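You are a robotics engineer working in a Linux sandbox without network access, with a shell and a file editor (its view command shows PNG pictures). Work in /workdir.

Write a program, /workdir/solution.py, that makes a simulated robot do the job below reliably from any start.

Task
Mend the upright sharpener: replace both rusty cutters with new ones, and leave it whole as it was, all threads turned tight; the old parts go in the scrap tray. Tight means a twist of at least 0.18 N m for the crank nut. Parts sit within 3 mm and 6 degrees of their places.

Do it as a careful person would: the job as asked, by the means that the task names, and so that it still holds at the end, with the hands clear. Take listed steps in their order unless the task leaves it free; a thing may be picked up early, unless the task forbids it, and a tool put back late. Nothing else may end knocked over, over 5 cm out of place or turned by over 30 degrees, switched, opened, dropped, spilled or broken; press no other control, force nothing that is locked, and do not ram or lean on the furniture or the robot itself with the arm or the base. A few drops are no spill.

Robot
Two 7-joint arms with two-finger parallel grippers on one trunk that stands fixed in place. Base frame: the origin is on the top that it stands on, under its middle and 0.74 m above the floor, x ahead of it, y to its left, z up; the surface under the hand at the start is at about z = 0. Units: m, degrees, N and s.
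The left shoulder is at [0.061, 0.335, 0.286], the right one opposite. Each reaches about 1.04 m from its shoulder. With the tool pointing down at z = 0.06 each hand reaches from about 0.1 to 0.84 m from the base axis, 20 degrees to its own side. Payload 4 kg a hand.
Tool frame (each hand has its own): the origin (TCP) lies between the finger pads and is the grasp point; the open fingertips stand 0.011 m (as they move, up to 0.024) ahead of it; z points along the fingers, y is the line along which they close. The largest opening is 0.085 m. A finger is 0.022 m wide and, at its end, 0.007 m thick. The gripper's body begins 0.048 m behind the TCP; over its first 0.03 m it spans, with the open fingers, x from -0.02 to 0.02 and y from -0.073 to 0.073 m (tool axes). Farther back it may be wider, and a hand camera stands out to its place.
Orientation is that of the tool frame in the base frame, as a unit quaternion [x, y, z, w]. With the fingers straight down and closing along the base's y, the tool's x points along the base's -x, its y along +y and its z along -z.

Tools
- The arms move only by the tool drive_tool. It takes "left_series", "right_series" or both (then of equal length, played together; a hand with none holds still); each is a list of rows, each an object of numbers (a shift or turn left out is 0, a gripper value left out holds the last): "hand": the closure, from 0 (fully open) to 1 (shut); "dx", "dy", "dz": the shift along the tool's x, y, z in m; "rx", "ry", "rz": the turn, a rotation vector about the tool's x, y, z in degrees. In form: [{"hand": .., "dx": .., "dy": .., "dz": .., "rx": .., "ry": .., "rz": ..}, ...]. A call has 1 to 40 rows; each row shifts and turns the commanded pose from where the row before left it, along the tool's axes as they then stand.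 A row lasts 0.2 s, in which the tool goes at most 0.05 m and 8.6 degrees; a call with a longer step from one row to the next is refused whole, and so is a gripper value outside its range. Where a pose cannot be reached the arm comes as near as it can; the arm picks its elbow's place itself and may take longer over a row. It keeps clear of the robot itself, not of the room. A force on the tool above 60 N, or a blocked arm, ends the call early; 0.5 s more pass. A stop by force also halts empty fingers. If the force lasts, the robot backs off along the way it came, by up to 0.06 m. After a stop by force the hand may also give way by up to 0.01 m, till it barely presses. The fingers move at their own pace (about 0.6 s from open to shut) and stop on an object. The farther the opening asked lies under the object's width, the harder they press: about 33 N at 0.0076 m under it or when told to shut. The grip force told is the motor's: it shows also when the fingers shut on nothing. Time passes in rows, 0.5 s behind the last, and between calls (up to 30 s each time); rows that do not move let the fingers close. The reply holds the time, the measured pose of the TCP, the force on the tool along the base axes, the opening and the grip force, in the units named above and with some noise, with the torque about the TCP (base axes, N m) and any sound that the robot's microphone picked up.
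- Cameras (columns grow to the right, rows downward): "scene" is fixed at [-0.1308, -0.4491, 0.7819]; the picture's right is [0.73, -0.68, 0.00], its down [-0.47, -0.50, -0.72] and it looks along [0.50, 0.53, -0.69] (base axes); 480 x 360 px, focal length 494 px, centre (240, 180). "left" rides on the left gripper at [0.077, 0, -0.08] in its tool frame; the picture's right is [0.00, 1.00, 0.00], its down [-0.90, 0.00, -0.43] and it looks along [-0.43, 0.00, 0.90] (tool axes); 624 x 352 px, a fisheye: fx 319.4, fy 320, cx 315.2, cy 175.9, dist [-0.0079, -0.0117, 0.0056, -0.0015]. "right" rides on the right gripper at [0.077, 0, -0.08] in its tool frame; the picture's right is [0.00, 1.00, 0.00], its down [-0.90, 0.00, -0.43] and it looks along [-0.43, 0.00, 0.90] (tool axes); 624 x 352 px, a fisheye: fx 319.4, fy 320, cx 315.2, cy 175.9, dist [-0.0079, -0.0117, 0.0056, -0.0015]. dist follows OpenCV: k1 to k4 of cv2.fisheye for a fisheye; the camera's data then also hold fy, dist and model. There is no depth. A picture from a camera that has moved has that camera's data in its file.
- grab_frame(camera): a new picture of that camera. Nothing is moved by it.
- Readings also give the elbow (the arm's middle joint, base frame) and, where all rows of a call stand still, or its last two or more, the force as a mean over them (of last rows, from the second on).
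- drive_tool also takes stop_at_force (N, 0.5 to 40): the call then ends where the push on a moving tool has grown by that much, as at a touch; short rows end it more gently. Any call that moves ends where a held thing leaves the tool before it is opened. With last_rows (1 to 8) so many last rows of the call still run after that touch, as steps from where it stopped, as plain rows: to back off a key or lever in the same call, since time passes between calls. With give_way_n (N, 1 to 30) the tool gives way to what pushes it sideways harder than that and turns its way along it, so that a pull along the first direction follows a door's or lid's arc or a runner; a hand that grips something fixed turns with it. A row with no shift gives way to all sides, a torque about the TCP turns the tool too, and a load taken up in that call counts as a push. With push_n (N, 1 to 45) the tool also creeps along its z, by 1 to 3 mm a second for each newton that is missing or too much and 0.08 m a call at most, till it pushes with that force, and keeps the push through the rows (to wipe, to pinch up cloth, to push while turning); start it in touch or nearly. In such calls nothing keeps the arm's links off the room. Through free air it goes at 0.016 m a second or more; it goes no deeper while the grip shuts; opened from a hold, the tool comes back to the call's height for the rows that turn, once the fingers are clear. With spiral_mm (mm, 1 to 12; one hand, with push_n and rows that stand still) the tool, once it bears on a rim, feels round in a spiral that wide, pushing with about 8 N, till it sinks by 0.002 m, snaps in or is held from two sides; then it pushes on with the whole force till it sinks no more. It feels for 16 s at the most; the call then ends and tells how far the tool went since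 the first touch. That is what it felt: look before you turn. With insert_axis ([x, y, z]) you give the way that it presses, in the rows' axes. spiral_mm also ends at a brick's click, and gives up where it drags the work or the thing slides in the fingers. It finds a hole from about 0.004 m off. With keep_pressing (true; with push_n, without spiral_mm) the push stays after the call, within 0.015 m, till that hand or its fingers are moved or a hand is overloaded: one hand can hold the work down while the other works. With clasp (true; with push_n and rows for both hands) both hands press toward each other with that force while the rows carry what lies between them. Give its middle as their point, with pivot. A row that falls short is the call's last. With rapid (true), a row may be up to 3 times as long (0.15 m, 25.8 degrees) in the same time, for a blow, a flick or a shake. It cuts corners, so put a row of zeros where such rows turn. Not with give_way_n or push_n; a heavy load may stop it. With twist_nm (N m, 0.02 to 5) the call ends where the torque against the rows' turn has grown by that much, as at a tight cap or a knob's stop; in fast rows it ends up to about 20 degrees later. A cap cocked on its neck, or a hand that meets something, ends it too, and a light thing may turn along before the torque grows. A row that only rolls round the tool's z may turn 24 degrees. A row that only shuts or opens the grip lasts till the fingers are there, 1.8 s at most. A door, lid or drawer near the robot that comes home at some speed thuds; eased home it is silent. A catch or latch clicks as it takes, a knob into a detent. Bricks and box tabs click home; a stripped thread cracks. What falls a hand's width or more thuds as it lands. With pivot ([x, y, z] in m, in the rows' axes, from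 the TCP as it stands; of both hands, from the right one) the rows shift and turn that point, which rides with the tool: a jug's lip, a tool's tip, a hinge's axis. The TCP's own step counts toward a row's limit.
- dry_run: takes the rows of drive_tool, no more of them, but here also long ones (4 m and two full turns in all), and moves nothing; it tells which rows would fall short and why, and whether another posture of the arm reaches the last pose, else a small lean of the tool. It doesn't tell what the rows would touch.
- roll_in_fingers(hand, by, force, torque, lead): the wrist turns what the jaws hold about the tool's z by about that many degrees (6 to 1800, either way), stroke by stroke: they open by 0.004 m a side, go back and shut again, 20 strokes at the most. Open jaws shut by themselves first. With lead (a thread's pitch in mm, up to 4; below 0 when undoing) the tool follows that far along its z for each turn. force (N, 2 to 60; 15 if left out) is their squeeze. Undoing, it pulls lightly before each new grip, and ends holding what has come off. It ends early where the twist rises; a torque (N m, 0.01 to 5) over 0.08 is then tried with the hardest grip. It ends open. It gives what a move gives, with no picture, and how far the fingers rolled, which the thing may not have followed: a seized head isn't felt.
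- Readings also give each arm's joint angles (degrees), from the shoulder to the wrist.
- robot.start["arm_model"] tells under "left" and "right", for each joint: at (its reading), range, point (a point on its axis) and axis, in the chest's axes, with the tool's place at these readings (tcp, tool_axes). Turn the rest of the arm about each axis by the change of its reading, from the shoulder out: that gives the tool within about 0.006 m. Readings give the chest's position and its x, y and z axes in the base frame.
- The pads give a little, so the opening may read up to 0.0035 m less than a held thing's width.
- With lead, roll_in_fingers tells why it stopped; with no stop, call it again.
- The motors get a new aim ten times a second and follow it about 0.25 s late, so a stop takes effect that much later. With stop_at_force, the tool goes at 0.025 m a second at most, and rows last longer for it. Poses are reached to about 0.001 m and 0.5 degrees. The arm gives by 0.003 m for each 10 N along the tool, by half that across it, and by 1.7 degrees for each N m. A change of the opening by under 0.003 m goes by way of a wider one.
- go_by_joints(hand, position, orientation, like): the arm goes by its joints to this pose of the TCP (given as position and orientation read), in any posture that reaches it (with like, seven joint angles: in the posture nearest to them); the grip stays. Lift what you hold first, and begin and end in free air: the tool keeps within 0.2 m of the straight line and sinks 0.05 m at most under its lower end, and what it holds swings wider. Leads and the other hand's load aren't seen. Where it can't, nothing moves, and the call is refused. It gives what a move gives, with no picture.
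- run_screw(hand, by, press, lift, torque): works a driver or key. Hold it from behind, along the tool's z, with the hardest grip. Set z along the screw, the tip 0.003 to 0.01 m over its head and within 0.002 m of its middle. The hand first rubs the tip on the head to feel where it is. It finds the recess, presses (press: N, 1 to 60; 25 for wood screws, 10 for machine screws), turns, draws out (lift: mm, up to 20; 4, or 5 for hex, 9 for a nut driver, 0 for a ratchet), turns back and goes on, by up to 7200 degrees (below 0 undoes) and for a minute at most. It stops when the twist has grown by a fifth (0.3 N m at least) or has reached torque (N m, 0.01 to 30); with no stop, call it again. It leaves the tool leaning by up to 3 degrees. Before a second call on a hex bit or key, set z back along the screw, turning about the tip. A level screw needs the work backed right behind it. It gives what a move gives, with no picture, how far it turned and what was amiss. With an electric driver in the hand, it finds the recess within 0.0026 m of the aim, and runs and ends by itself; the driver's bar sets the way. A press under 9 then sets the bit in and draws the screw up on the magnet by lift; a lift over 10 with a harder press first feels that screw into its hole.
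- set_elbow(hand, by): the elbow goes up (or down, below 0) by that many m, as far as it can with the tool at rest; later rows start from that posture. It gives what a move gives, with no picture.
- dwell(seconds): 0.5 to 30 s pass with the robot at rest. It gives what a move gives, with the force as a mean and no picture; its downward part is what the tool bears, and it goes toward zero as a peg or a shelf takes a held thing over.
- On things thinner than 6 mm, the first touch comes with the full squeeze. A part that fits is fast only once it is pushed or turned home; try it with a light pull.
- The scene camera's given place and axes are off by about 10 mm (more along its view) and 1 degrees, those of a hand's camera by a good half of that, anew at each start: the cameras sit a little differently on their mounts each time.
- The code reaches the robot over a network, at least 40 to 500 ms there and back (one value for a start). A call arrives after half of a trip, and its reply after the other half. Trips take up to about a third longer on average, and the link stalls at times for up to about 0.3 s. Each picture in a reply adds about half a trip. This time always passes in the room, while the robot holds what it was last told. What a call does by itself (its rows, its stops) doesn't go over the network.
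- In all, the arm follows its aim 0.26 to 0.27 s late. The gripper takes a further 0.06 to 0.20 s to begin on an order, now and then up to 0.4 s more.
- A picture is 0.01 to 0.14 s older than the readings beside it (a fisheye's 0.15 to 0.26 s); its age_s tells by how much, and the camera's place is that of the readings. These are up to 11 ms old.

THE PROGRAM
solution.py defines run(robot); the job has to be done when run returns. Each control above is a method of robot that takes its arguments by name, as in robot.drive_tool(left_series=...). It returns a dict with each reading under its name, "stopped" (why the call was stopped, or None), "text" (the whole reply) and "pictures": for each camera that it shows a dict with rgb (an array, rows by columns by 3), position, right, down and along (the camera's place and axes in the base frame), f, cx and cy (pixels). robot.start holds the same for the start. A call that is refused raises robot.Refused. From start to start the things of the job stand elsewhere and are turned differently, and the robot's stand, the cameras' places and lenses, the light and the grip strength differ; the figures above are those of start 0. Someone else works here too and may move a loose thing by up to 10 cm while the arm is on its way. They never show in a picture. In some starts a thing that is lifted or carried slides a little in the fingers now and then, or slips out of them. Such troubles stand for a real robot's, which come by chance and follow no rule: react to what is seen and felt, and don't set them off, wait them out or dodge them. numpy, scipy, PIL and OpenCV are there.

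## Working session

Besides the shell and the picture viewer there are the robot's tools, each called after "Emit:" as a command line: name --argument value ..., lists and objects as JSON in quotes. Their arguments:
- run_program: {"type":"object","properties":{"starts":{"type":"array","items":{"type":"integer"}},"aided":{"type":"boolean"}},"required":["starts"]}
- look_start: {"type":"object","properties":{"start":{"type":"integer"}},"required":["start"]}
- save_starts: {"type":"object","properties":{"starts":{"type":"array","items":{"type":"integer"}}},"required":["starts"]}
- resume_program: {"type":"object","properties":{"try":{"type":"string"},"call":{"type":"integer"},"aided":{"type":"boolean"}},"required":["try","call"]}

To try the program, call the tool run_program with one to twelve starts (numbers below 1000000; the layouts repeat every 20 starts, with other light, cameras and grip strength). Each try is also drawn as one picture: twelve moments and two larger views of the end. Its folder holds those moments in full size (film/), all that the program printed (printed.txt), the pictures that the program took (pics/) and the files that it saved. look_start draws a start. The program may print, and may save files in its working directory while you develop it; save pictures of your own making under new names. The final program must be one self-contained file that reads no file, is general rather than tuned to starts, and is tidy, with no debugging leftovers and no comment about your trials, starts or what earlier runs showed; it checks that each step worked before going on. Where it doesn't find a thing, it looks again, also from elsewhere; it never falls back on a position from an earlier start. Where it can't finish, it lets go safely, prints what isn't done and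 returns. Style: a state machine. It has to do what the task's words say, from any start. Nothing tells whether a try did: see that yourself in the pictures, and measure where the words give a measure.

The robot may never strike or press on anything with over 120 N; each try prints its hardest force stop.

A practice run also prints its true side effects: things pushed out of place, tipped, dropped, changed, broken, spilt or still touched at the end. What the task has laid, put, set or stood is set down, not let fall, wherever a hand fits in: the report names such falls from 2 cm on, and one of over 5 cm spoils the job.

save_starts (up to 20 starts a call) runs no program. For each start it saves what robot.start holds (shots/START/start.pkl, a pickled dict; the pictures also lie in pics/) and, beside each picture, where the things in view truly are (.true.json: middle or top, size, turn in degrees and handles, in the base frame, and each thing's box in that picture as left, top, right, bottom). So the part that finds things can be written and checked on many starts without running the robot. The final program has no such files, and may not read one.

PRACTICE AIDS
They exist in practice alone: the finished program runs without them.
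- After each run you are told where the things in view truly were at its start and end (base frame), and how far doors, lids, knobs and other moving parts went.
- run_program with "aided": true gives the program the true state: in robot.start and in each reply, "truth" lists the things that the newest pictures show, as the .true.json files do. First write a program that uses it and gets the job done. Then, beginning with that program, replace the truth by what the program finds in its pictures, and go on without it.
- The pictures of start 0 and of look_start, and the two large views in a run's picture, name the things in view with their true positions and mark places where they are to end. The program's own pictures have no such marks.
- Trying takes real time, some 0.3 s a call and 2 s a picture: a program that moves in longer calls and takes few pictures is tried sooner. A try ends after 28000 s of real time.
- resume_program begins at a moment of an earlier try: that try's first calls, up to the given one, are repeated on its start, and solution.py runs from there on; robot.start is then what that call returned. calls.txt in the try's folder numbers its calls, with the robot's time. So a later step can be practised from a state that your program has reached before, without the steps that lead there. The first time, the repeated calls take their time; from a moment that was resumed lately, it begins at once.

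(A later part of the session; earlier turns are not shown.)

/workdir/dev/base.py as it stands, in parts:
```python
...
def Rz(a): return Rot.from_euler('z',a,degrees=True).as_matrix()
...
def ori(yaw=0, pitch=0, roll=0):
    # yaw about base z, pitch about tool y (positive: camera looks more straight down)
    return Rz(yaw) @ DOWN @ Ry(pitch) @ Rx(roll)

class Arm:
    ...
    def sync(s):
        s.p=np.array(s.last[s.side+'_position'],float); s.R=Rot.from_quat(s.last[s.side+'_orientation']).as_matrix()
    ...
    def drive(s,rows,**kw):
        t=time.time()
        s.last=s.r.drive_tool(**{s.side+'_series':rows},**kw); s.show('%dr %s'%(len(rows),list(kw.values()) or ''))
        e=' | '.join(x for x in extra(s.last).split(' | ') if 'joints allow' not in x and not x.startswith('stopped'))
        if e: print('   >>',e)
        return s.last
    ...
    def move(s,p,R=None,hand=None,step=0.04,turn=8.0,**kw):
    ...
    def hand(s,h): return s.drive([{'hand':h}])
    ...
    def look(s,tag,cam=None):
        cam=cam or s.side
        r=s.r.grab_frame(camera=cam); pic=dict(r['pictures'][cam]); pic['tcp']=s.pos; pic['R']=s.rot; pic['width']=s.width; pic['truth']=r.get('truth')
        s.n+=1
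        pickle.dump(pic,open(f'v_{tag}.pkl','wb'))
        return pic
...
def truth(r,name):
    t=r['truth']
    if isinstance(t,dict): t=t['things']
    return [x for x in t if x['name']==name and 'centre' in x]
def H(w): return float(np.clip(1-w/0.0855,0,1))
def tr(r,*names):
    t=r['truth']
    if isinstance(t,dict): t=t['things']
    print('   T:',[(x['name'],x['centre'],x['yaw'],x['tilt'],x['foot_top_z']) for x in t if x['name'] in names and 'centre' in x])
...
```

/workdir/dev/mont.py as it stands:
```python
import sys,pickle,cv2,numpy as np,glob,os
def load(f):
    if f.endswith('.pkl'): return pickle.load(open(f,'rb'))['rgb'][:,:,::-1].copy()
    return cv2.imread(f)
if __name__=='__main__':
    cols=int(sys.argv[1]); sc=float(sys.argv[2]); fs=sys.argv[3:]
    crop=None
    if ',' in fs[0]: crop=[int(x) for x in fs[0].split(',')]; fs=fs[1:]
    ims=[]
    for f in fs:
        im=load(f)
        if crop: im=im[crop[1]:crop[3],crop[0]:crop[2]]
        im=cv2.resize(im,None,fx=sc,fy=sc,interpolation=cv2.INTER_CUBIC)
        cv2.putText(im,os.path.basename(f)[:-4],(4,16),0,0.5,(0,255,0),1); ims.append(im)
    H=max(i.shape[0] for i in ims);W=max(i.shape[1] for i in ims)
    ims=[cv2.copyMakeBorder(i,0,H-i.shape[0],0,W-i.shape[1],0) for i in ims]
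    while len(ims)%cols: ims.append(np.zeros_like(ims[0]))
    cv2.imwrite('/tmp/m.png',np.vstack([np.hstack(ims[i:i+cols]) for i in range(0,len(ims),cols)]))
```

```bash
cd /workdir; grep -v "^\[.*r  \[" runs/008_start0/printed.txt | cut -c1-230 | head -24;  tail -1 runs/008_start0/calls.txt
```

```text
[307.2] 9r [3] [0.3311, -0.0389, 0.1196] ypr [90.2  0.   0. ] F [-0.2, -0.3, 0.9] T [-0.01, 0.04, -0.01] w 0.017 32.9 stopped in row 4 (right hand): the force on the tool changed by as muc 
   T: [('new cutter', [0.33, -0.003, 0.061], -175.0, 0, [0.04, 0.082]), ('new cutter', [0.331, -0.038, 0.09], -161.0, 0, [0.069, 0.111])]
[327.5] 2r [8, 5] [0.3301, -0.0388, 0.0903] ypr [90.1 -0.9 -0.4] F [-0.5, 10.1, 6.2] T [0.2, 0.04, -0.01] w 0.017 32.8  
   >> the right tool went since the first touch: [-0.0005, -0.0005, -0.0004]
   T: [('new cutter', [0.33, -0.003, 0.061], -175.0, 0, [0.04, 0.082]), ('new cutter', [0.33, -0.038, 0.061], -162.0, 1, [0.04, 0.082])]
[329.0] 2r [5] [0.3301, -0.0397, 0.0903] ypr [90.1 -0.9 -0.2] F [-0.4, -0.2, -0.6] T [-0.01, -0.02, 0.0] w 0.017 32.7 stopped in row 2 (right hand): the force on the tool changed by as muc 
   T: [('new cutter', [0.33, -0.003, 0.061], -175.0, 0, [0.04, 0.082]), ('new cutter', [0.33, -0.038, 0.063], -162.0, 1, [0.042, 0.084])]
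[351.6] 3r [4] [0.331, -0.0193, 0.1615] ypr [-0.  -0.2  0.2] F [-0.8, 1.3, -0.7] T [0.01, -0.02, -0.01] w 0.0659 33.0  
[354.5] 14r [4] [0.3319, -0.0205, 0.1204] ypr [-0.  -0.2  0.2] F [-0.6, 0.6, -0.8] T [0.03, 0.0, 0.02] w 0.0659 32.5 stopped in row 10 (right hand): the force on the tool changed by as mu 
   T: [('new cutter', [0.33, -0.003, 0.061], -175.0, 0, [0.04, 0.082]), ('new cutter', [0.33, -0.037, 0.061], -162.0, 0, [0.04, 0.082]), ('bell housing', [0.33, -0.02, 0.093], -90.0, 1, [0.058, 0.128])]
[359.6] 2r [8, 5] [0.3313, -0.0197, 0.0954] ypr [ 0.2 -0.5 -0.2] F [0.6, -0.7, 1.2] T [0.01, -0.02, -0.02] w 0.0659 33.2 stopped in row 2 (right hand): it sank and bears again, or is held fro 
   >> the right tool went since the first touch: [-0.0005, 0.0007, -0.0251]
   T: [('bell housing', [0.33, -0.02, 0.068], -90.0, 0, [0.034, 0.102])]
[361.0] 2r [5] [0.3316, -0.0195, 0.0954] ypr [ 0.2 -0.5 -0.2] F [0.9, -0.4, 1.3] T [-0.04, -0.08, 0.01] w 0.0659 32.6 stopped in row 2 (right hand): the force on the tool changed by as muc 
   T: [('bell housing', [0.33, -0.02, 0.068], -90.0, 0, [0.034, 0.102])]
   T: [('bell housing', [0.33, -0.02, 0.068], -90.0, 0, [0.034, 0.102])]
[376.1] 10r [4] [0.3307, -0.0203, 0.1573] ypr [-89.8   0.2  -0.2] F [-0.7, 1.6, 0.5] T [0.06, 0.04, -0.02] w 0.023 32.5 stopped in row 5 (right hand): the force on the tool changed by as muc 
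   T: [('crank', [0.331, -0.048, 0.147], -88.0, 0, [0.131, 0.163])]
[380.4] 2r [8, 5] [0.3298, -0.0197, 0.1277] ypr [-89.8  -0.3  -0. ] F [0.3, -0.1, 0.8] T [0.02, -0.02, -0.02] w 0.023 33.0 stopped in row 2 (right hand): it sank and bears again, or is held fro 
   >> the right tool went since the first touch: [-0.0008, 0.0011, -0.0296]
   T: [('crank', [0.331, -0.047, 0.118], -88.0, 0, [0.102, 0.133])]
[381.8] 2r [5] [0.3297, -0.0196, 0.1277] ypr [-89.8  -0.3  -0. ] F [0.3, 0.1, -0.2] T [-0.01, 0.01, 0.0] w 0.023 32.7 stopped in row 2 (right hand): the force on the tool changed by as muc 
   T: [('crank', [0.331, -0.047, 0.118], -88.0, 0, [0.102, 0.133])]
   T: [('crank', [0.331, -0.048, 0.116], -89.0, 5, [0.097, 0.135])]
183 415.2 s drive_tool
```

```bash
cd /workdir/dev && tail -9 ../runs/008_start0/calls.txt | tr '\n' ';'; cat > e8.py <<'EOF'
def run(robot):
    A=Arm(robot,'right')
    p=A.look('x'); tr(p,'crank nut','crank')
    n=truth(p,'crank nut')[0]['centre']
    A.move([n[0],n[1],0.18],ori(0),hand=H(0.046)); A.move([n[0],n[1],0.05]); A.move([n[0],n[1],0.0255],step=0.01); A.hand(1); A.move([n[0],n[1],0.17]);tr(A.last,'crank nut')
    A.move([0.331,-0.021,0.17]); A.move([0.331,-0.021,0.14],stop_at_force=4,step=0.003); tr(A.last,'crank nut')
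    A.drive([{}]*2,push_n=8,spiral_mm=4); A.sync(); tr(A.last,'crank nut')
    A.look('on')
    lead=0.00175*20/360
    A.drive([{'rz':20}]*10,push_n=4,twist_nm=0.12); tr(A.last,'crank nut','crank'); A.sync()
    A.drive([{'hand':H(0.042)}]+[{'rz':-20}]*10)
    for i in range(14):
        A.drive([{'hand':H(0.02)}])
        A.drive([{'rz':20,'dz':lead}]*10,twist_nm=0.12); tr(A.last,'crank nut','crank')
        if A.last['stopped']: break
        A.drive([{'hand':H(0.042)}]+[{'rz':-20}]*10)
    A.drive([{}]*4)
    for t in (0.1,0.2,0.3):
        A.drive([{'rz':1.5}]*25,twist_nm=t); tr(A.last,'crank nut','crank')
        A.drive([{}]*4)
    A.hand(H(0.045)); A.sync(); A.move(A.p+[0,0,0.04]); tr(A.last,'crank nut','crank','bell housing'); A.look('end')
EOF
cat base.py e8.py > ../solution.py
```

```text
175 383.1 s drive_tool;176 384.6 s drive_tool;177 387.9 s drive_tool;178 389.6 s drive_tool;179 392.1 s drive_tool;180 393.8 s drive_tool;181 395.5 s drive_tool;182 397.7 s drive_tool;183 415.2 s drive_tool;
```

Emit:
resume_program --try "008_start0" --call 177 --aided true

```text
start 0: the program ran to its end; ended at 565 s after 64 calls; force stops 0; side effects: none; picture: runs/009_start0/film.png
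truly, at the start (base frame, m): new cutter middle [0.25, 0.054, 0.021], turned -86.0 degrees; new cutter middle [0.227, -0.038, 0.021], turned 19.0 degrees; bell housing middle [0.33, -0.02, 0.068], turned -90.0 degrees; crank middle [0.33, -0.047, 0.118], turned -90.0 degrees; crank nut middle [0.33, -0.02, 0.123], turned -90.0 degrees; scrap tray top [0.304, -0.144, 0.004], turned -10.0 degrees; scrap tray middle [0.304, -0.144, 0.015], turned -10.0 degrees; cutter board middle [0.27, 0.15, 0.012], turned -90.0 degrees; leaflet middle [0.591, 0.002, 0.133], turned -92.0 degrees; eraser plug middle [0.347, 0.323, 0.019], turned -90.0 degrees; eraser plug middle [0.389, 0.323, 0.019], turned -90.0 degrees; eraser plug middle [0.305, 0.323, 0.019], turned -90.0 degrees; eraser plug middle [0.263, 0.323, 0.019], turned -90.0 degrees; eraser plug middle [0.221, 0.323, 0.019], turned -90.0 degrees; ferrule middle [0.347, 0.367, 0.017], turned -90.0 degrees; tip board middle [0.305, 0.345, 0.006], turned -90.0 degrees
truly, at the end (base frame, m): new cutter middle [0.33, -0.003, 0.061], turned -175.0 degrees; new cutter middle [0.33, -0.037, 0.061], turned -161.0 degrees; bell housing middle [0.33, -0.02, 0.068], turned -90.0 degrees; crank middle [0.314, -0.043, 0.116], turned -126.0 degrees; crank nut middle [0.441, 0.045, 0.008], turned -82.0 degrees; rusty cutter middle [0.334, -0.145, 0.025], turned 0.0 degrees; rusty cutter middle [0.272, -0.143, 0.025], turned 180.0 degrees; scrap tray top [0.303, -0.144, 0.004], turned -10.0 degrees; scrap tray middle [0.303, -0.144, 0.015], turned -10.0 degrees; cutter board middle [0.27, 0.15, 0.012], turned -90.0 degrees; leaflet middle [0.591, 0.002, 0.133], turned -92.0 degrees; eraser plug middle [0.347, 0.323, 0.019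], turned -90.0 degrees; eraser plug middle [0.389, 0.323, 0.019], turned -90.0 degrees; eraser plug middle [0.305, 0.323, 0.019], turned -90.0 degrees; ferrule middle [0.347, 0.367, 0.017], turned -90.0 degrees; ferrule middle [0.389, 0.367, 0.017], turned -90.0 degrees
 0.0, -0.4] T [-0.05, -0.01, 0.02] w 0.0204 0.6  
   T: [('crank', [0.33, -0.048, 0.116], -90.0, 5, [0.097, 0.135]), ('crank nut', [0.441, 0.045, 0.008], -82.0, 0, [0.0, 0.015])]
[527.8] 11r  [0.3328, -0.0172, 0.1423] ypr [-0.5 -0.2  0. ] F [0.4, 0.1, 0.0] T [-0.02, 0.04, -0.01] w 0.042 0.1  
[529.4] 1r  [0.3325, -0.0171, 0.142] ypr [-0.3 -0.3  0.1] F [0.6, 0.3, 0.3] T [0.02, -0.02, -0.02] w 0.02 0.0  
[532.9] 10r [0.12] [0.3324, -0.0167, 0.1412] ypr [ 1.595e+02  1.000e-01 -0.000e+00] F [0.8, 0.8, -0.1] T [-0.01, 0.02, -0.02] w 0.02 0.0  
   T: [('crank', [0.314, -0.043, 0.116], -126.0, 4, [0.098, 0.135]), ('crank nut', [0.441, 0.045, 0.008], -82.0, 0, [0.0, 0.015])]
[537.2] 11r  [0.3325, -0.0176, 0.1412] ypr [-0.3 -0.3  0.1] F [-0.6, -0.4, -0.3] T [0.02, -0.06, 0.01] w 0.0421 0.1  
[539.0] 4r  [0.332, -0.0175, 0.1411] ypr [-0.5 -0.5  0. ] F [-0.1, 0.0, 0.6] T [0.03, 0.01, 0.03] w 0.0421 0.0  
[544.9] 25r [0.1] [0.3326, -0.0165, 0.1413] ypr [-37.8  -0.1  -0.1] F [0.2, 0.1, 0.2] T [-0.04, 0.0, 0.04] w 0.0421 0.0  
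   T: [('crank', [0.314, -0.043, 0.116], -126.0, 4, [0.098, 0.135]), ('crank nut', [0.441, 0.045, 0.008], -82.0, 0, [0.0, 0.015])]
[546.6] 4r  [0.3326, -0.0165, 0.1413] ypr [-37.7  -0.1   0. ] F [1.0, -0.9, 0.1] T [-0.01, 0.04, 0.02] w 0.0421 0.1  
[552.5] 25r [0.2] [0.3329, -0.0167, 0.1415] ypr [-75.2  -0.3   0.2] F [-1.3, -0.3, 0.0] T [0.01, -0.05, 0.03] w 0.0421 0.1  
   T: [('crank', [0.314, -0.043, 0.116], -126.0, 4, [0.098, 0.135]), ('crank nut', [0.441, 0.045, 0.008], -82.0, 0, [0.0, 0.015])]
[554.3] 4r  [0.3328, -0.0168, 0.1414] ypr [-75.   -0.3   0.2] F [0.6, -0.4, -0.5] T [0.0, 0.0, 0.02] w 0.0421 0.0  
[560.2] 25r [0.3] [0.3318, -0.0171, 0.1413] ypr [-1.128e+02 -1.000e-01  3.000e-01] F [-0.2, -1.0, 0.1] T [0.02, 0.0, 0.02] w 0.0421 0.1  
   T: [('crank', [0.314, -0.043, 0.116], -126.0, 4, [0.098, 0.135]), ('crank nut', [0.441, 0.045, 0.008], -82.0, 0, [0.0, 0.015])]
[561.9] 4r  [0.3316, -0.017, 0.1412] ypr [-1.128e+02 -1.000e-01  3.000e-01] F [0.1, 0.0, 0.6] T [-0.02, -0.02, 0.02] w 0.0421 0.1  
[563.5] 1r  [0.3316, -0.017, 0.1411] ypr [-1.128e+02 -1.000e-01  3.000e-01] F [-0.6, 0.2, -0.3] T [0.03, -0.01, 0.02] w 0.0455 0.1  
[564.7] 1r  [0.332, -0.0167, 0.1819] ypr [-112.8    0.2    0.4] F [0.3, 0.1, 0.3] T [-0.04, 0.04, 0.04] w 0.0455 0.1  
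   T: [('bell housing', [0.33, -0.02, 0.068], -90.0, 0, [0.034, 0.102]), ('crank', [0.314, -0.043, 0.116], -126.0, 4, [0.098, 0.135]), ('crank nut', [0.441, 0.045, 0.008], -82.0, 0, [0.0, 0.015])]
```

```bash
cd /workdir; cut -c1-200 runs/009_start0/printed.txt | head -11; python3 dev/mont.py 2 1 runs/009_start0/v_{x,on}.pkl
```

```text
   T: [('crank', [0.331, -0.048, 0.116], -88.0, 5, [0.097, 0.135]), ('crank nut', [0.401, 0.089, 0.008], -31.0, 0, [0.0, 0.015])]
[371.7] 1r  [0.4005, 0.0891, 0.1806] ypr [-0.5 -0.2  0.1] F [-0.3, -0.7, -0.6] T [0.0, 0.01, -0.03] w 0.0458 0.1  
[373.4] 4r  [0.4016, 0.088, 0.0505] ypr [-0.3 -0.2  0.1] F [-0.2, 0.5, 0.2] T [0.0, 0.04, -0.01] w 0.0458 0.0  
[374.9] 3r  [0.4008, 0.0882, 0.0255] ypr [-0.5 -0.1  0.1] F [-1.1, 0.2, 0.2] T [0.0, 0.0, 0.0] w 0.0458 0.1  
[377.4] 1r  [0.4011, 0.0883, 0.026] ypr [-0.5 -0.2  0.2] F [-0.1, -0.2, 0.4] T [0.01, 0.01, 0.01] w 0.0002 26.4  
[379.2] 4r  [0.402, 0.0891, 0.1716] ypr [-0.5 -0.2  0.2] F [-0.1, 0.0, 0.5] T [0.02, 0.01, 0.0] w 0.0002 26.7  
   T: [('crank nut', [0.441, 0.045, 0.008], -82.0, 0, [0.0, 0.015])]
[380.9] 4r  [0.329, -0.0221, 0.1676] ypr [-0.5 -0.5  0.3] F [-0.5, -0.3, 0.7] T [0.01, -0.01, -0.03] w 0.0002 26.8  
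[383.0] 10r [4] [0.3301, -0.0214, 0.1571] ypr [-0.5 -0.2  0.1] F [-1.6, 0.0, 1.7] T [0.01, 0.03, -0.01] w 0.0002 26.6 stopped in row 6 (right hand): the force on the tool changed by as muc 
   T: [('crank nut', [0.441, 0.045, 0.008], -82.0, 0, [0.0, 0.015])]
[400.6] 2r [8, 4] [0.3309, -0.0158, 0.1568] ypr [-0.3 -0.1  0.2] F [-3.3, 0.3, 6.9] T [-0.01, 0.12, -0.03] w 0.0002 26.3  
```

View /tmp/m.png

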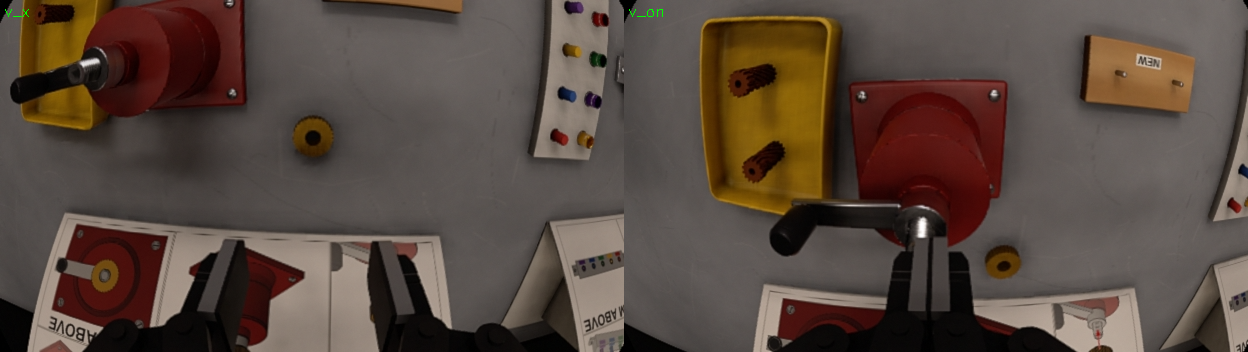

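```bash
cd /workdir/dev && sed -n '176,186p' ../runs/009_start0/calls.txt | tr '\n' ';'; python3 - <<'EOF'
s=open('e8.py').read()
s=s.replace("A.move([n[0],n[1],0.17]);tr(A.last,'crank nut')","A.move([n[0],n[1],0.17]);tr(A.last,'crank nut'); assert A.width>0.02")
s=s.replace("range(14)","range(16)")
open('e8.py','w').write(s)
EOF
cat base.py e8.py > ../solution.py
```

```text
176 366.6 s drive_tool;177 369.9 s drive_tool;178 370.3 s grab_frame;179 371.7 s drive_tool;180 373.4 s drive_tool;181 374.9 s drive_tool;182 377.4 s drive_tool;183 379.2 s drive_tool;184 380.9 s drive_tool;185 383.0 s drive_tool;186 400.6 s drive_tool;
```

Emit:
resume_program --try "009_start0" --call 183 --aided true

```text
start 0: the program ran to its end; ended at 509 s after 51 calls; force stops 0; side effects: none; picture: runs/010_start0/film.png
truly, at the start (base frame, m): new cutter middle [0.25, 0.054, 0.021], turned -86.0 degrees; new cutter middle [0.227, -0.038, 0.021], turned 19.0 degrees; bell housing middle [0.33, -0.02, 0.068], turned -90.0 degrees; crank middle [0.33, -0.047, 0.118], turned -90.0 degrees; crank nut middle [0.33, -0.02, 0.123], turned -90.0 degrees; scrap tray top [0.304, -0.144, 0.004], turned -10.0 degrees; scrap tray middle [0.304, -0.144, 0.015], turned -10.0 degrees; cutter board middle [0.27, 0.15, 0.012], turned -90.0 degrees; leaflet middle [0.591, 0.002, 0.133], turned -92.0 degrees; eraser plug middle [0.347, 0.323, 0.019], turned -90.0 degrees; eraser plug middle [0.389, 0.323, 0.019], turned -90.0 degrees; eraser plug middle [0.305, 0.323, 0.019], turned -90.0 degrees; eraser plug middle [0.263, 0.323, 0.019], turned -90.0 degrees; eraser plug middle [0.221, 0.323, 0.019], turned -90.0 degrees; ferrule middle [0.347, 0.367, 0.017], turned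 -90.0 degrees; tip board middle [0.305, 0.345, 0.006], turned -90.0 degrees
truly, at the end (base frame, m): bell housing middle [0.33, -0.02, 0.068], turned -90.0 degrees; crank middle [0.331, -0.047, 0.117], turned -88.0 degrees; crank nut middle [0.33, -0.02, 0.123], turned -94.0 degrees; rusty cutter middle [0.334, -0.145, 0.025], turned 0.0 degrees; rusty cutter middle [0.272, -0.143, 0.025], turned 180.0 degrees; scrap tray top [0.303, -0.144, 0.004], turned -10.0 degrees; scrap tray middle [0.303, -0.144, 0.015], turned -10.0 degrees; cutter board middle [0.27, 0.15, 0.012], turned -90.0 degrees; leaflet middle [0.591, 0.002, 0.133], turned -92.0 degrees; eraser plug middle [0.347, 0.323, 0.019], turned -90.0 degrees; eraser plug middle [0.389, 0.323, 0.019], turned -90.0 degrees; eraser plug middle [0.305, 0.323, 0.019], turned -90.0 degrees; ferrule middle [0.347, 0.367, 0.017], turned -90.0 degrees; ferrule middle [0.389, 0.367, 0.017], turned -90.0 degrees; ferrule middle [0.305, 0.367, 0.017], turned -90.0 degrees; eraser plug middle [0.263, 0.323, 0.019], turned -90.0 degrees
-0.2] T [0.03, 0.0, 0.01] w 0.0422 0.0  
[491.0] 1r  [0.3285, -0.0198, 0.1381] ypr [-1.1  0.1 -0.6] F [0.4, 1.7, -0.5] T [-0.02, -0.02, 0.03] w 0.0313 32.7  
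[494.1] 10r [0.12] [0.3299, -0.0202, 0.1367] ypr [-1.675e+02 -1.000e-01  1.000e-01] F [-2.1, 1.7, 0.3] T [-0.06, 0.01, -0.16] w 0.0304 32.9 stopped in row 10 (right hand): the torque grew by the amount asked; t 
   T: [('crank', [0.331, -0.047, 0.117], -88.0, 0, [0.102, 0.133]), ('crank nut', [0.33, -0.02, 0.123], -92.0, 0, [0.116, 0.131])]
[495.8] 4r  [0.3299, -0.0202, 0.1367] ypr [-1.671e+02 -2.000e-01  1.000e-01] F [-1.7, 0.5, 0.7] T [-0.11, 0.01, -0.07] w 0.0304 32.7  
[497.1] 25r [0.1] [0.3299, -0.0201, 0.1367] ypr [-1.678e+02 -2.000e-01  1.000e-01] F [-1.5, 0.7, -0.1] T [-0.04, -0.01, -0.11] w 0.0304 33.1 stopped in row 2 (right hand): the torque grew by the amount asked; th 
   T: [('crank', [0.331, -0.047, 0.117], -88.0, 0, [0.102, 0.133]), ('crank nut', [0.33, -0.02, 0.123], -93.0, 0, [0.116, 0.131])]
[498.8] 4r  [0.3299, -0.0201, 0.1367] ypr [-167.6   -0.3    0.2] F [-0.4, -0.4, 0.0] T [0.02, 0.04, -0.12] w 0.0304 32.6  
[500.1] 25r [0.2] [0.3299, -0.0201, 0.1367] ypr [-168.2   -0.3    0.2] F [-0.3, 0.2, 1.0] T [0.07, 0.1, -0.27] w 0.0304 32.1 stopped in row 3 (right hand): the torque grew by the amount asked; th 
   T: [('crank', [0.331, -0.047, 0.117], -88.0, 0, [0.102, 0.133]), ('crank nut', [0.33, -0.02, 0.123], -93.0, 0, [0.116, 0.131])]
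[501.9] 4r  [0.3299, -0.0201, 0.1367] ypr [-1.681e+02 -1.000e-01  2.000e-01] F [0.5, 0.6, -0.5] T [0.08, 0.02, -0.12] w 0.0304 33.1  
[503.3] 25r [0.3] [0.3299, -0.0201, 0.1367] ypr [-1.698e+02 -2.000e-01  1.000e-01] F [-0.3, 0.0, -0.2] T [-0.04, -0.06, -0.1] w 0.0304 33.1 stopped in row 3 (right hand): the torque grew by the amount asked; th 
   T: [('crank', [0.331, -0.047, 0.117], -88.0, 0, [0.102, 0.133]), ('crank nut', [0.33, -0.02, 0.123], -95.0, 0, [0.116, 0.131])]
[505.0] 4r  [0.3299, -0.0201, 0.1367] ypr [-1.696e+02 -2.000e-01  1.000e-01] F [0.2, -0.1, 0.3] T [0.05, 0.05, -0.14] w 0.0304 32.7  
[506.5] 1r  [0.33, -0.0201, 0.1367] ypr [-1.696e+02 -2.000e-01  1.000e-01] F [0.3, 0.2, 0.8] T [0.01, 0.05, 0.02] w 0.0446 0.0  
[507.8] 1r  [0.3307, -0.0202, 0.1768] ypr [-1.696e+02 -1.000e-01  1.000e-01] F [-0.1, -0.4, 0.9] T [-0.02, 0.0, 0.0] w 0.0446 0.1  
   T: [('bell housing', [0.33, -0.02, 0.068], -90.0, 0, [0.034, 0.102]), ('crank', [0.331, -0.047, 0.117], -88.0, 0, [0.102, 0.133]), ('crank nut', [0.33, -0.02, 0.123], -94.0, 0, [0.116, 0.131])]
```

```bash
cd /workdir; grep -v "11r\|1r  \[" runs/010_start0/printed.txt | sed -e "s/crank nut/nut/g" | cut -c1-150 | head -36;  tail -1 runs/010_start0/calls.txt
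```

```text
   T: [('crank', [0.331, -0.048, 0.116], -88.0, 5, [0.097, 0.135]), ('nut', [0.441, 0.045, 0.008], -82.0, 0, [0.0, 0.015])]
[381.2] 2r  [0.4393, 0.0453, 0.1782] ypr [-0.2 -0.  -0.1] F [-0.4, -0.7, -0.7] T [-0.01, 0.0, -0.03] w 0.0457 0.1  
[382.9] 4r  [0.4399, 0.044, 0.049] ypr [-0.2 -0.  -0.2] F [0.5, 0.4, 0.5] T [0.01, 0.0, -0.01] w 0.0457 0.0  
[384.4] 3r  [0.4393, 0.0444, 0.0233] ypr [-0.2 -0.  -0.3] F [0.0, 0.0, -0.6] T [0.02, -0.01, 0.03] w 0.0457 0.1  
[388.2] 4r  [0.4401, 0.0453, 0.1693] ypr [-0.2 -0.  -0.2] F [0.3, -0.4, -1.1] T [-0.01, 0.04, -0.03] w 0.0318 32.7  
   T: [('nut', [0.442, 0.045, 0.153], -82.0, 0, [0.145, 0.16])]
[389.9] 4r  [0.3294, -0.0206, 0.1675] ypr [-0.2 -0.1 -0.2] F [-0.1, -0.8, -0.4] T [0.0, 0.0, -0.02] w 0.0318 32.9  
[392.1] 10r [4] [0.3291, -0.0202, 0.155] ypr [-0.2 -0.  -0.2] F [-0.2, 1.1, 0.0] T [0.03, 0.0, 0.0] w 0.0318 32.2 stopped in row 6 (right hand): the f
   T: [('nut', [0.331, -0.02, 0.139], -81.0, 1, [0.131, 0.147])]
[399.3] 2r [8, 4] [0.3291, -0.02, 0.15] ypr [-1.1  0.3 -0.3] F [-0.9, -0.2, 1.1] T [-0.01, 0.03, 0.0] w 0.0314 32.8 stopped in row 2 (right hand): it 
   >> the right tool went since the first touch: [0.0004, 0.0001, -0.0004]
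   T: [('nut', [0.33, -0.02, 0.134], -79.0, 0, [0.127, 0.142])]
[406.0] 10r [4, 0.12] [0.3308, -0.0204, 0.1488] ypr [158.8   0.    0.2] F [3.2, 0.5, 2.3] T [0.02, -0.01, 0.04] w 0.0306 32.6  
   T: [('crank', [0.331, -0.048, 0.116], -88.0, 5, [0.097, 0.135]), ('nut', [0.33, -0.02, 0.133], 82.0, 0, [0.126, 0.141])]
[415.5] 10r [0.12] [0.3307, -0.0202, 0.1462] ypr [158.7   0.    0.2] F [3.3, -1.6, -0.3] T [0.13, -0.1, 0.01] w 0.0313 32.0  
   T: [('crank', [0.331, -0.048, 0.116], -88.0, 5, [0.097, 0.135]), ('nut', [0.33, -0.02, 0.132], -121.0, 0, [0.125, 0.14])]
[424.6] 10r [0.12] [0.3314, -0.0208, 0.1459] ypr [159.1   0.3  -0.2] F [3.5, -0.6, -0.1] T [0.2, -0.07, -0.02] w 0.0319 32.5  
   T: [('crank', [0.331, -0.048, 0.116], -88.0, 5, [0.097, 0.135]), ('nut', [0.33, -0.02, 0.131], 40.0, 0, [0.124, 0.139])]
[433.5] 10r [0.12] [0.3315, -0.0206, 0.1442] ypr [158.5   0.3  -0.2] F [2.6, -3.2, -0.5] T [0.15, 0.02, -0.01] w 0.031 32.9  
   T: [('crank', [0.331, -0.048, 0.116], -88.0, 5, [0.097, 0.135]), ('nut', [0.33, -0.02, 0.13], -158.0, 0, [0.123, 0.138])]
[441.7] 10r [0.12] [0.3312, -0.0205, 0.1431] ypr [158.8   0.5   0. ] F [4.3, -0.5, -0.3] T [0.12, -0.09, 0.02] w 0.0316 32.5  
   T: [('crank', [0.331, -0.048, 0.116], -88.0, 5, [0.097, 0.135]), ('nut', [0.33, -0.02, 0.129], 0.0, 0, [0.122, 0.137])]
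[451.0] 10r [0.12] [0.3316, -0.0208, 0.1423] ypr [158.7   0.2  -0.2] F [4.7, -1.7, 0.7] T [0.21, -0.07, 0.03] w 0.0316 32.9  
   T: [('crank', [0.331, -0.048, 0.116], -88.0, 5, [0.097, 0.135]), ('nut', [0.33, -0.02, 0.128], 160.0, 0, [0.121, 0.136])]
[459.8] 10r [0.12] [0.3317, -0.0208, 0.1413] ypr [ 1.584e+02  5.000e-01 -1.000e-01] F [4.1, -1.2, -0.7] T [0.12, -0.04, 0.0] w 0.0309 32.5  
   T: [('crank', [0.331, -0.048, 0.116], -88.0, 5, [0.097, 0.135]), ('nut', [0.33, -0.02, 0.127], -38.0, 0, [0.12, 0.135])]
[468.1] 10r [0.12] [0.3316, -0.0206, 0.1396] ypr [ 1.587e+02  5.000e-01 -1.000e-01] F [3.7, -1.0, -0.3] T [0.08, -0.06, 0.04] w 0.0314 32.6  
   T: [('crank', [0.331, -0.048, 0.116], -88.0, 5, [0.097, 0.135]), ('nut', [0.33, -0.02, 0.126], 120.0, 0, [0.119, 0.134])]
[477.3] 10r [0.12] [0.3314, -0.0207, 0.1388] ypr [158.6   0.2  -0. ] F [2.8, -1.5, -0.5] T [0.2, -0.13, 0.01] w 0.0316 33.7  
   T: [('crank', [0.331, -0.048, 0.116], -88.0, 4, [0.098, 0.135]), ('nut', [0.33, -0.02, 0.125], -80.0, 0, [0.118, 0.133])]
[485.6] 10r [0.12] [0.3315, -0.0206, 0.1378] ypr [158.6   0.2  -0. ] F [4.7, -1.4, -0.3] T [0.24, -0.06, -0.02] w 0.0312 32.9  
   T: [('crank', [0.331, -0.047, 0.117], -88.0, 2, [0.1, 0.134]), ('nut', [0.33, -0.02, 0.124], 82.0, 0, [0.117, 0.132])]
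[494.1] 10r [0.12] [0.3299, -0.0202, 0.1367] ypr [-1.675e+02 -1.000e-01  1.000e-01] F [-2.1, 1.7, 0.3] T [-0.06, 0.01, -0.16] w 0.0304 32.9 stopped in
   T: [('crank', [0.331, -0.047, 0.117], -88.0, 0, [0.102, 0.133]), ('nut', [0.33, -0.02, 0.123], -92.0, 0, [0.116, 0.131])]
[495.8] 4r  [0.3299, -0.0202, 0.1367] ypr [-1.671e+02 -2.000e-01  1.000e-01] F [-1.7, 0.5, 0.7] T [-0.11, 0.01, -0.07] w 0.0304 32.7  
[497.1] 25r [0.1] [0.3299, -0.0201, 0.1367] ypr [-1.678e+02 -2.000e-01  1.000e-01] F [-1.5, 0.7, -0.1] T [-0.04, -0.01, -0.11] w 0.0304 33.1 stopped i
234 508.2 s grab_frame
```

```bash
cd /workdir
cd dev && cat > c1.py <<'EOF'
CAM=np.array([0.077,0,-0.08])
def run(robot):
    A=Arm(robot,'right'); L=Arm(robot,'left')
    A.show=L.show=lambda *a:None
    allt=list(robot.start['truth'])
    L.move(np.r_[L.p[:2],0.42]); L.move([0.33,0.56,0.45],ori(45)); A.last=L.last
    def go(p,yaw,pitch):
        y0=A.yaw
        n=max(1,math.ceil(abs(yaw-y0)/120)); p0=A.p.copy()
        for i in range(1,n+1): A.move(p0+(np.array(p)-p0)*i/n,ori(y0+(yaw-y0)*i/n,pitch),step=0.045,turn=8.5)
        A.yaw=yaw
    A.yaw=0
    def view(tag,cam,yaw,pitch):
        go(np.array(cam)-ori(yaw,pitch)@CAM,yaw,pitch); p=A.look(tag); allt.extend(p['truth'])
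        print(tag,A.last['clock'],A.last['right_joint angles'])
    go([0.33,-0.3,0.36],0,0)
    for i,y in enumerate([-0.32,-0.17,-0.02,0.13,0.26]): view('s%d'%i,[0.23,y,0.37],0,15)
    c=np.array(truth({'truth':allt},'crank nut')[0]['centre']); c[2]=0
    for i,(yaw,pitch,z) in enumerate([(0,0,0.17),(-90,0,0.17),(-180,0,0.17),(-270,0,0.17),(-135,25,0.17)]):
        go(c+[0,0,z]+(Rz(yaw)@[0.05,0,0] if pitch else 0),yaw,pitch); A.look('c%d'%i)
    cs=sorted({tuple(t['centre']) for t in truth({'truth':allt},'new cutter')})
    for k,q in enumerate(cs[:2]):
        q=np.array([q[0],q[1],0])
        go(q+[0,0,0.17],-90,0); A.look('n%da'%k)
        view('n%db'%k,q+[0,0,0.27],-90,20)
        d=q-c
        if np.linalg.norm(d)>0.135 and q[0]<0.39:
            go(q+[0,0,0.17],-45,0); go(q+[0,0,0.085],-45,0); A.look('n%dc'%k); go(q+[0,0,0.17],-45,0)
    print(A.last['clock'])
EOF
cat base.py c1.py > ../solution.py
```

```text
(no output)
```

Emit:
run_program --starts '[1,2,9,14]' --aided true

```text
start 1: the program crashed; ended at 10 s after 8 calls; force stops 0; side effects: none; picture: runs/011_start1/film.png
truly, at the start (base frame, m): new cutter middle [0.352, -0.139, 0.021], turned 73.0 degrees; new cutter middle [0.345, 0.172, 0.009], turned 86.0 degrees; bell housing middle [0.33, -0.02, 0.068], turned -90.0 degrees; crank middle [0.33, -0.047, 0.118], turned -90.0 degrees; crank nut middle [0.33, -0.02, 0.123], turned -90.0 degrees; scrap tray top [0.27, -0.265, 0.004], turned -90.0 degrees; leaflet middle [0.555, -0.055, 0.133], turned -95.0 degrees; scrap tray middle [0.27, -0.265, 0.015], turned -90.0 degrees; cutter board middle [0.393, 0.173, 0.012], turned -80.0 degrees; eraser plug middle [0.347, 0.323, 0.019], turned -90.0 degrees; eraser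 plug middle [0.389, 0.323, 0.019], turned -90.0 degrees; eraser plug middle [0.305, 0.323, 0.019], turned -90.0 degrees; eraser plug middle [0.263, 0.323, 0.019], turned -90.0 degrees; eraser plug middle [0.221, 0.323, 0.019], turned -90.0 degrees; tip board middle [0.305, 0.345, 0.006], turned -90.0 degrees; ferrule middle [0.347, 0.367, 0.017], turned -90.0 degrees
truly, at the end (base frame, m): new cutter middle [0.352, -0.139, 0.021], turned 73.0 degrees; new cutter middle [0.345, 0.172, 0.009], turned 86.0 degrees; bell housing middle [0.33, -0.02, 0.068], turned -90.0 degrees; crank middle [0.33, -0.047, 0.118], turned -90.0 degrees; crank nut middle [0.33, -0.02, 0.123], turned -90.0 degrees; scrap tray top [0.27, -0.265, 0.004], turned -90.0 degrees; leaflet middle [0.555, -0.055, 0.133], turned -95.0 degrees; cutter board middle [0.393, 0.173, 0.012], turned -80.0 degrees; scrap tray middle [0.27, -0.265, 0.015], turned -90.0 degrees; eraser plug middle [0.263, 0.323, 0.019], turned -90.0 degrees; eraser plug middle [0.305, 0.323, 0.019], turned -90.0 degrees; eraser plug middle [0.221, 0.323, 0.019], turned -90.0 degrees; eraser plug middle [0.347, 0.323, 0.019], turned -90.0 degrees; jumbo pencil middle [0.347, 0.79, 0.077], turned -90.0 degrees; jumbo pencil middle [0.305, 0.79, 0.077], turned 10.0 degrees; jumbo pencil middle [0.389, 0.79, 0.077], turned -40.0 degrees
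s0 6.6 [114.3, -41.1, 72.2, 114.3, 27.0, 91.8, 127.2]
s1 8.1 [144.3, -33.8, 86.2, 108.7, 20.9, 82.8, 114.5]
   >> right hand out of reach, approached as far as the arm can: row 4 (row 4: joint 1 at its end (1 is at the shoulder); short by 0.006 m and 0.0 degrees)
   SHORT right hand out of reach, approached as far as the arm can: row 4 (row 4: joint 1 at its end (1 is at the shoulder); short by 0.006 m and 0.0 degrees) | right joints allow a turn about the tool's z of: [270.0, -80.0]
Traceback (most recent call last):
  File "solution.py", line 100, in run
    for i,y in enumerate([-0.32,-0.17,-0.02,0.13,0.26]): view('s%d'%i,[0.23,y,0.37],0,15)
                                                         ~~~~^^^^^^^^^^^^^^^^^^^^^^^^^^^^
  File "solution.py", line 97, in view
    go(np.array(cam)-ori(yaw,pitch)@CAM,yaw,pitch); p=A.look(tag); allt.extend(p['truth'])
    ~~^^^^^^^^^^^^^^^^^^^^^^^^^^^^^^^^^^^^^^^^^^^^
  File "solution.py", line 93, in go
    for i in range(1,n+1): A.move(p0+(np.array(p)-p0)*i/n,ori(y0+(yaw-y0)*i/n,pitch),step=0.045,turn=8.5)
                           ~~~~~~^^^^^^^^^^^^^^^^^^^^^^^^^^^^^^^^^^^^^^^^^^^^^^^^^^^^^^^^^^^^^^^^^^^^^^^^
  File "solution.py", line 54, in move
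    if np.linalg.norm(s.pos-s.p)>0.005: print('   SHORT',extra(s.last)); s.sync(); raise RuntimeError('short')
                                                                                   ^^^^^^^^^^^^^^^^^^^^^^^^^^^
RuntimeError: short

start 2: the program crashed; ended at 15 s after 8 calls; force stops 0; side effects: none; picture: runs/011_start2/film.png
truly, at the start (base frame, m): new cutter middle [0.183, 0.246, 0.021], turned 118.0 degrees; new cutter middle [0.354, -0.048, 0.009], turned 4.0 degrees; bell housing middle [0.33, 0.03, 0.068], turned -90.0 degrees; crank middle [0.33, 0.003, 0.118], turned -90.0 degrees; crank nut middle [0.33, 0.03, 0.123], turned -90.0 degrees; scrap tray top [0.27, -0.215, 0.004], turned -90.0 degrees; leaflet middle [0.578, 0.084, 0.133], turned -79.0 degrees; scrap tray middle [0.27, -0.215, 0.015], turned -90.0 degrees; cutter board middle [0.27, 0.2, 0.012], turned -90.0 degrees; eraser plug middle [0.347, 0.373, 0.019], turned -90.0 degrees; eraser plug middle [0.389, 0.373, 0.019], turned -90.0 degrees; eraser plug middle [0.305, 0.373, 0.019], turned -90.0 degrees; eraser plug middle [0.263, 0.373, 0.019], turned -90.0 degrees
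truly, at the end (base frame, m): new cutter middle [0.183, 0.246, 0.021], turned 118.0 degrees; new cutter middle [0.354, -0.048, 0.009], turned 4.0 degrees; bell housing middle [0.33, 0.03, 0.068], turned -90.0 degrees; crank middle [0.33, 0.003, 0.118], turned -90.0 degrees; crank nut middle [0.33, 0.03, 0.123], turned -90.0 degrees; scrap tray top [0.27, -0.215, 0.004], turned -90.0 degrees; scrap tray middle [0.27, -0.215, 0.015], turned -90.0 degrees; cutter board middle [0.27, 0.2, 0.012], turned -90.0 degrees; leaflet middle [0.578, 0.084, 0.133], turned -79.0 degrees; leaflet middle [0.589, 0.62, 0.133], turned -90.0 degrees
s0 9.7 [104.1, -6.4, 99.1, 114.4, 4.6, 79.5, 172.8]
s1 11.9 [147.1, -17.0, 107.3, 108.1, 6.7, 78.4, 137.2]
   >> right hand out of reach, approached as far as the arm can: row 4 (row 4: joint 1 at its end (1 is at the shoulder); short by 0.008 m and 0.0 degrees)
   SHORT right hand out of reach, approached as far as the arm can: row 4 (row 4: joint 1 at its end (1 is at the shoulder); short by 0.008 m and 0.0 degrees) | right joints allow a turn about the tool's z of: [270.0, -80.0]
Traceback (most recent call last):
  File "solution.py", line 100, in run
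    for i,y in enumerate([-0.32,-0.17,-0.02,0.13,0.26]): view('s%d'%i,[0.23,y,0.37],0,15)
                                                         ~~~~^^^^^^^^^^^^^^^^^^^^^^^^^^^^
  File "solution.py", line 97, in view
    go(np.array(cam)-ori(yaw,pitch)@CAM,yaw,pitch); p=A.look(tag); allt.extend(p['truth'])
    ~~^^^^^^^^^^^^^^^^^^^^^^^^^^^^^^^^^^^^^^^^^^^^
  File "solution.py", line 93, in go
    for i in range(1,n+1): A.move(p0+(np.array(p)-p0)*i/n,ori(y0+(yaw-y0)*i/n,pitch),step=0.045,turn=8.5)
                           ~~~~~~^^^^^^^^^^^^^^^^^^^^^^^^^^^^^^^^^^^^^^^^^^^^^^^^^^^^^^^^^^^^^^^^^^^^^^^^
  File "solution.py", line 54, in move
    if np.linalg.norm(s.pos-s.p)>0.005: print('   SHORT',extra(s.last)); s.sync(); raise RuntimeError('short')
                                                                                   ^^^^^^^^^^^^^^^^^^^^^^^^^^^
RuntimeError: short

start 9: the program crashed; ended at 2 s after 1 calls; force stops 0; side effects: none; picture: runs/011_start9/film.png
truly, at the start (base frame, m): new cutter middle [0.18, -0.097, 0.021], turned 76.0 degrees; new cutter middle [0.173, 0.006, 0.009], turned 3.0 degrees; bell housing middle [0.28, -0.07, 0.068], turned -90.0 degrees; crank middle [0.28, -0.097, 0.118], turned -90.0 degrees; crank nut middle [0.28, -0.07, 0.123], turned -90.0 degrees; scrap tray top [0.22, -0.315, 0.004], turned -90.0 degrees; leaflet middle [0.475, -0.164, 0.133], turned -84.0 degrees; eraser plug middle [0.339, 0.273, 0.019], turned -90.0 degrees; scrap tray middle [0.22, -0.315, 0.015], turned -90.0 degrees
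truly, at the end (base frame, m): new cutter middle [0.18, -0.097, 0.021], turned 76.0 degrees; new cutter middle [0.173, 0.006, 0.009], turned 3.0 degrees; bell housing middle [0.28, -0.07, 0.068], turned -90.0 degrees; crank middle [0.28, -0.097, 0.118], turned -90.0 degrees; crank nut middle [0.28, -0.07, 0.123], turned -90.0 degrees; scrap tray top [0.22, -0.315, 0.004], turned -90.0 degrees; leaflet middle [0.475, -0.164, 0.133], turned -84.0 degrees; scrap tray middle [0.22, -0.315, 0.015], turned -90.0 degrees
   >> left hand out of reach, approached as far as the arm can: row 4 (row 4: joint 6 at its end (1 is at the shoulder); short by 0.015 m and 0.0 degrees)
   SHORT left hand out of reach, approached as far as the arm can: row 4 (row 4: joint 6 at its end (1 is at the shoulder); short by 0.015 m and 0.0 degrees) | left joints allow a turn about the tool's z of: [30.0, -320.0]
Traceback (most recent call last):
  File "solution.py", line 89, in run
    L.move(np.r_[L.p[:2],0.42]); L.move([0.33,0.56,0.45],ori(45)); A.last=L.last
    ~~~~~~^^^^^^^^^^^^^^^^^^^^^
  File "solution.py", line 54, in move
    if np.linalg.norm(s.pos-s.p)>0.005: print('   SHORT',extra(s.last)); s.sync(); raise RuntimeError('short')
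                                                                                   ^^^^^^^^^^^^^^^^^^^^^^^^^^^
RuntimeError: short

start 14: the program crashed; ended at 14 s after 8 calls; force stops 0; side effects: none; picture: runs/011_start14/film.png
truly, at the start (base frame, m): new cutter middle [0.296, 0.061, 0.009], turned -175.0 degrees; new cutter middle [0.356, 0.18, 0.021], turned -165.0 degrees; bell housing middle [0.33, -0.02, 0.068], turned -90.0 degrees; crank middle [0.33, -0.047, 0.118], turned -90.0 degrees; crank nut middle [0.33, -0.02, 0.123], turned -90.0 degrees; scrap tray top [0.27, -0.265, 0.004], turned -90.0 degrees; scrap tray middle [0.27, -0.265, 0.015], turned -90.0 degrees; leaflet middle [0.566, 0.018, 0.133], turned -73.0 degrees; cutter board middle [0.27, 0.15, 0.012], turned -90.0 degrees
truly, at the end (base frame, m): new cutter middle [0.296, 0.061, 0.009], turned -175.0 degrees; new cutter middle [0.356, 0.18, 0.021], turned -165.0 degrees; bell housing middle [0.33, -0.02, 0.068], turned -90.0 degrees; crank middle [0.33, -0.047, 0.118], turned -90.0 degrees; crank nut middle [0.33, -0.02, 0.123], turned -90.0 degrees; scrap tray top [0.27, -0.265, 0.004], turned -90.0 degrees; cutter board middle [0.27, 0.15, 0.012], turned -90.0 degrees; leaflet middle [0.566, 0.018, 0.133], turned -73.0 degrees; scrap tray middle [0.27, -0.265, 0.015], turned -90.0 degrees; eraser plug middle [0.263, 0.323, 0.019], turned -90.0 degrees; eraser plug middle [0.305, 0.323, 0.019], turned -90.0 degrees; eraser plug middle [0.221, 0.323, 0.019], turned -90.0 degrees; eraser plug middle [0.347, 0.323, 0.019], turned -90.0 degrees; jumbo pencil middle [0.347, 0.79, 0.077], turned -90.0 degrees; jumbo pencil middle [0.305, 0.79, 0.077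], turned 10.0 degrees; jumbo pencil middle [0.389, 0.79, 0.077], turned -40.0 degrees
s0 10.1 [104.5, -7.2, 98.5, 114.3, 5.4, 79.7, 171.4]
s1 11.8 [147.0, -17.0, 107.2, 108.4, 6.8, 78.5, 137.1]
   >> right hand out of reach, approached as far as the arm can: row 4 (row 4: joint 1 at its end (1 is at the shoulder); short by 0.007 m and 0.0 degrees)
   SHORT right hand out of reach, approached as far as the arm can: row 4 (row 4: joint 1 at its end (1 is at the shoulder); short by 0.007 m and 0.0 degrees) | right joints allow a turn about the tool's z of: [270.0, -80.0]
Traceback (most recent call last):
  File "solution.py", line 100, in run
    for i,y in enumerate([-0.32,-0.17,-0.02,0.13,0.26]): view('s%d'%i,[0.23,y,0.37],0,15)
                                                         ~~~~^^^^^^^^^^^^^^^^^^^^^^^^^^^^
  File "solution.py", line 97, in view
    go(np.array(cam)-ori(yaw,pitch)@CAM,yaw,pitch); p=A.look(tag); allt.extend(p['truth'])
    ~~^^^^^^^^^^^^^^^^^^^^^^^^^^^^^^^^^^^^^^^^^^^^
  File "solution.py", line 93, in go
    for i in range(1,n+1): A.move(p0+(np.array(p)-p0)*i/n,ori(y0+(yaw-y0)*i/n,pitch),step=0.045,turn=8.5)
                           ~~~~~~^^^^^^^^^^^^^^^^^^^^^^^^^^^^^^^^^^^^^^^^^^^^^^^^^^^^^^^^^^^^^^^^^^^^^^^^
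  File "solution.py", line 54, in move
    if np.linalg.norm(s.pos-s.p)>0.005: print('   SHORT',extra(s.last)); s.sync(); raise RuntimeError('short')
                                                                                   ^^^^^^^^^^^^^^^^^^^^^^^^^^^
RuntimeError: short
```

```bash
cd /workdir; ls runs
```

```text
002_start0
003_start0
004_start0
005_start0
006_start0
007_start0
008_start0
009_start0
010_start0
011_start1
011_start14
011_start2
011_start9
```

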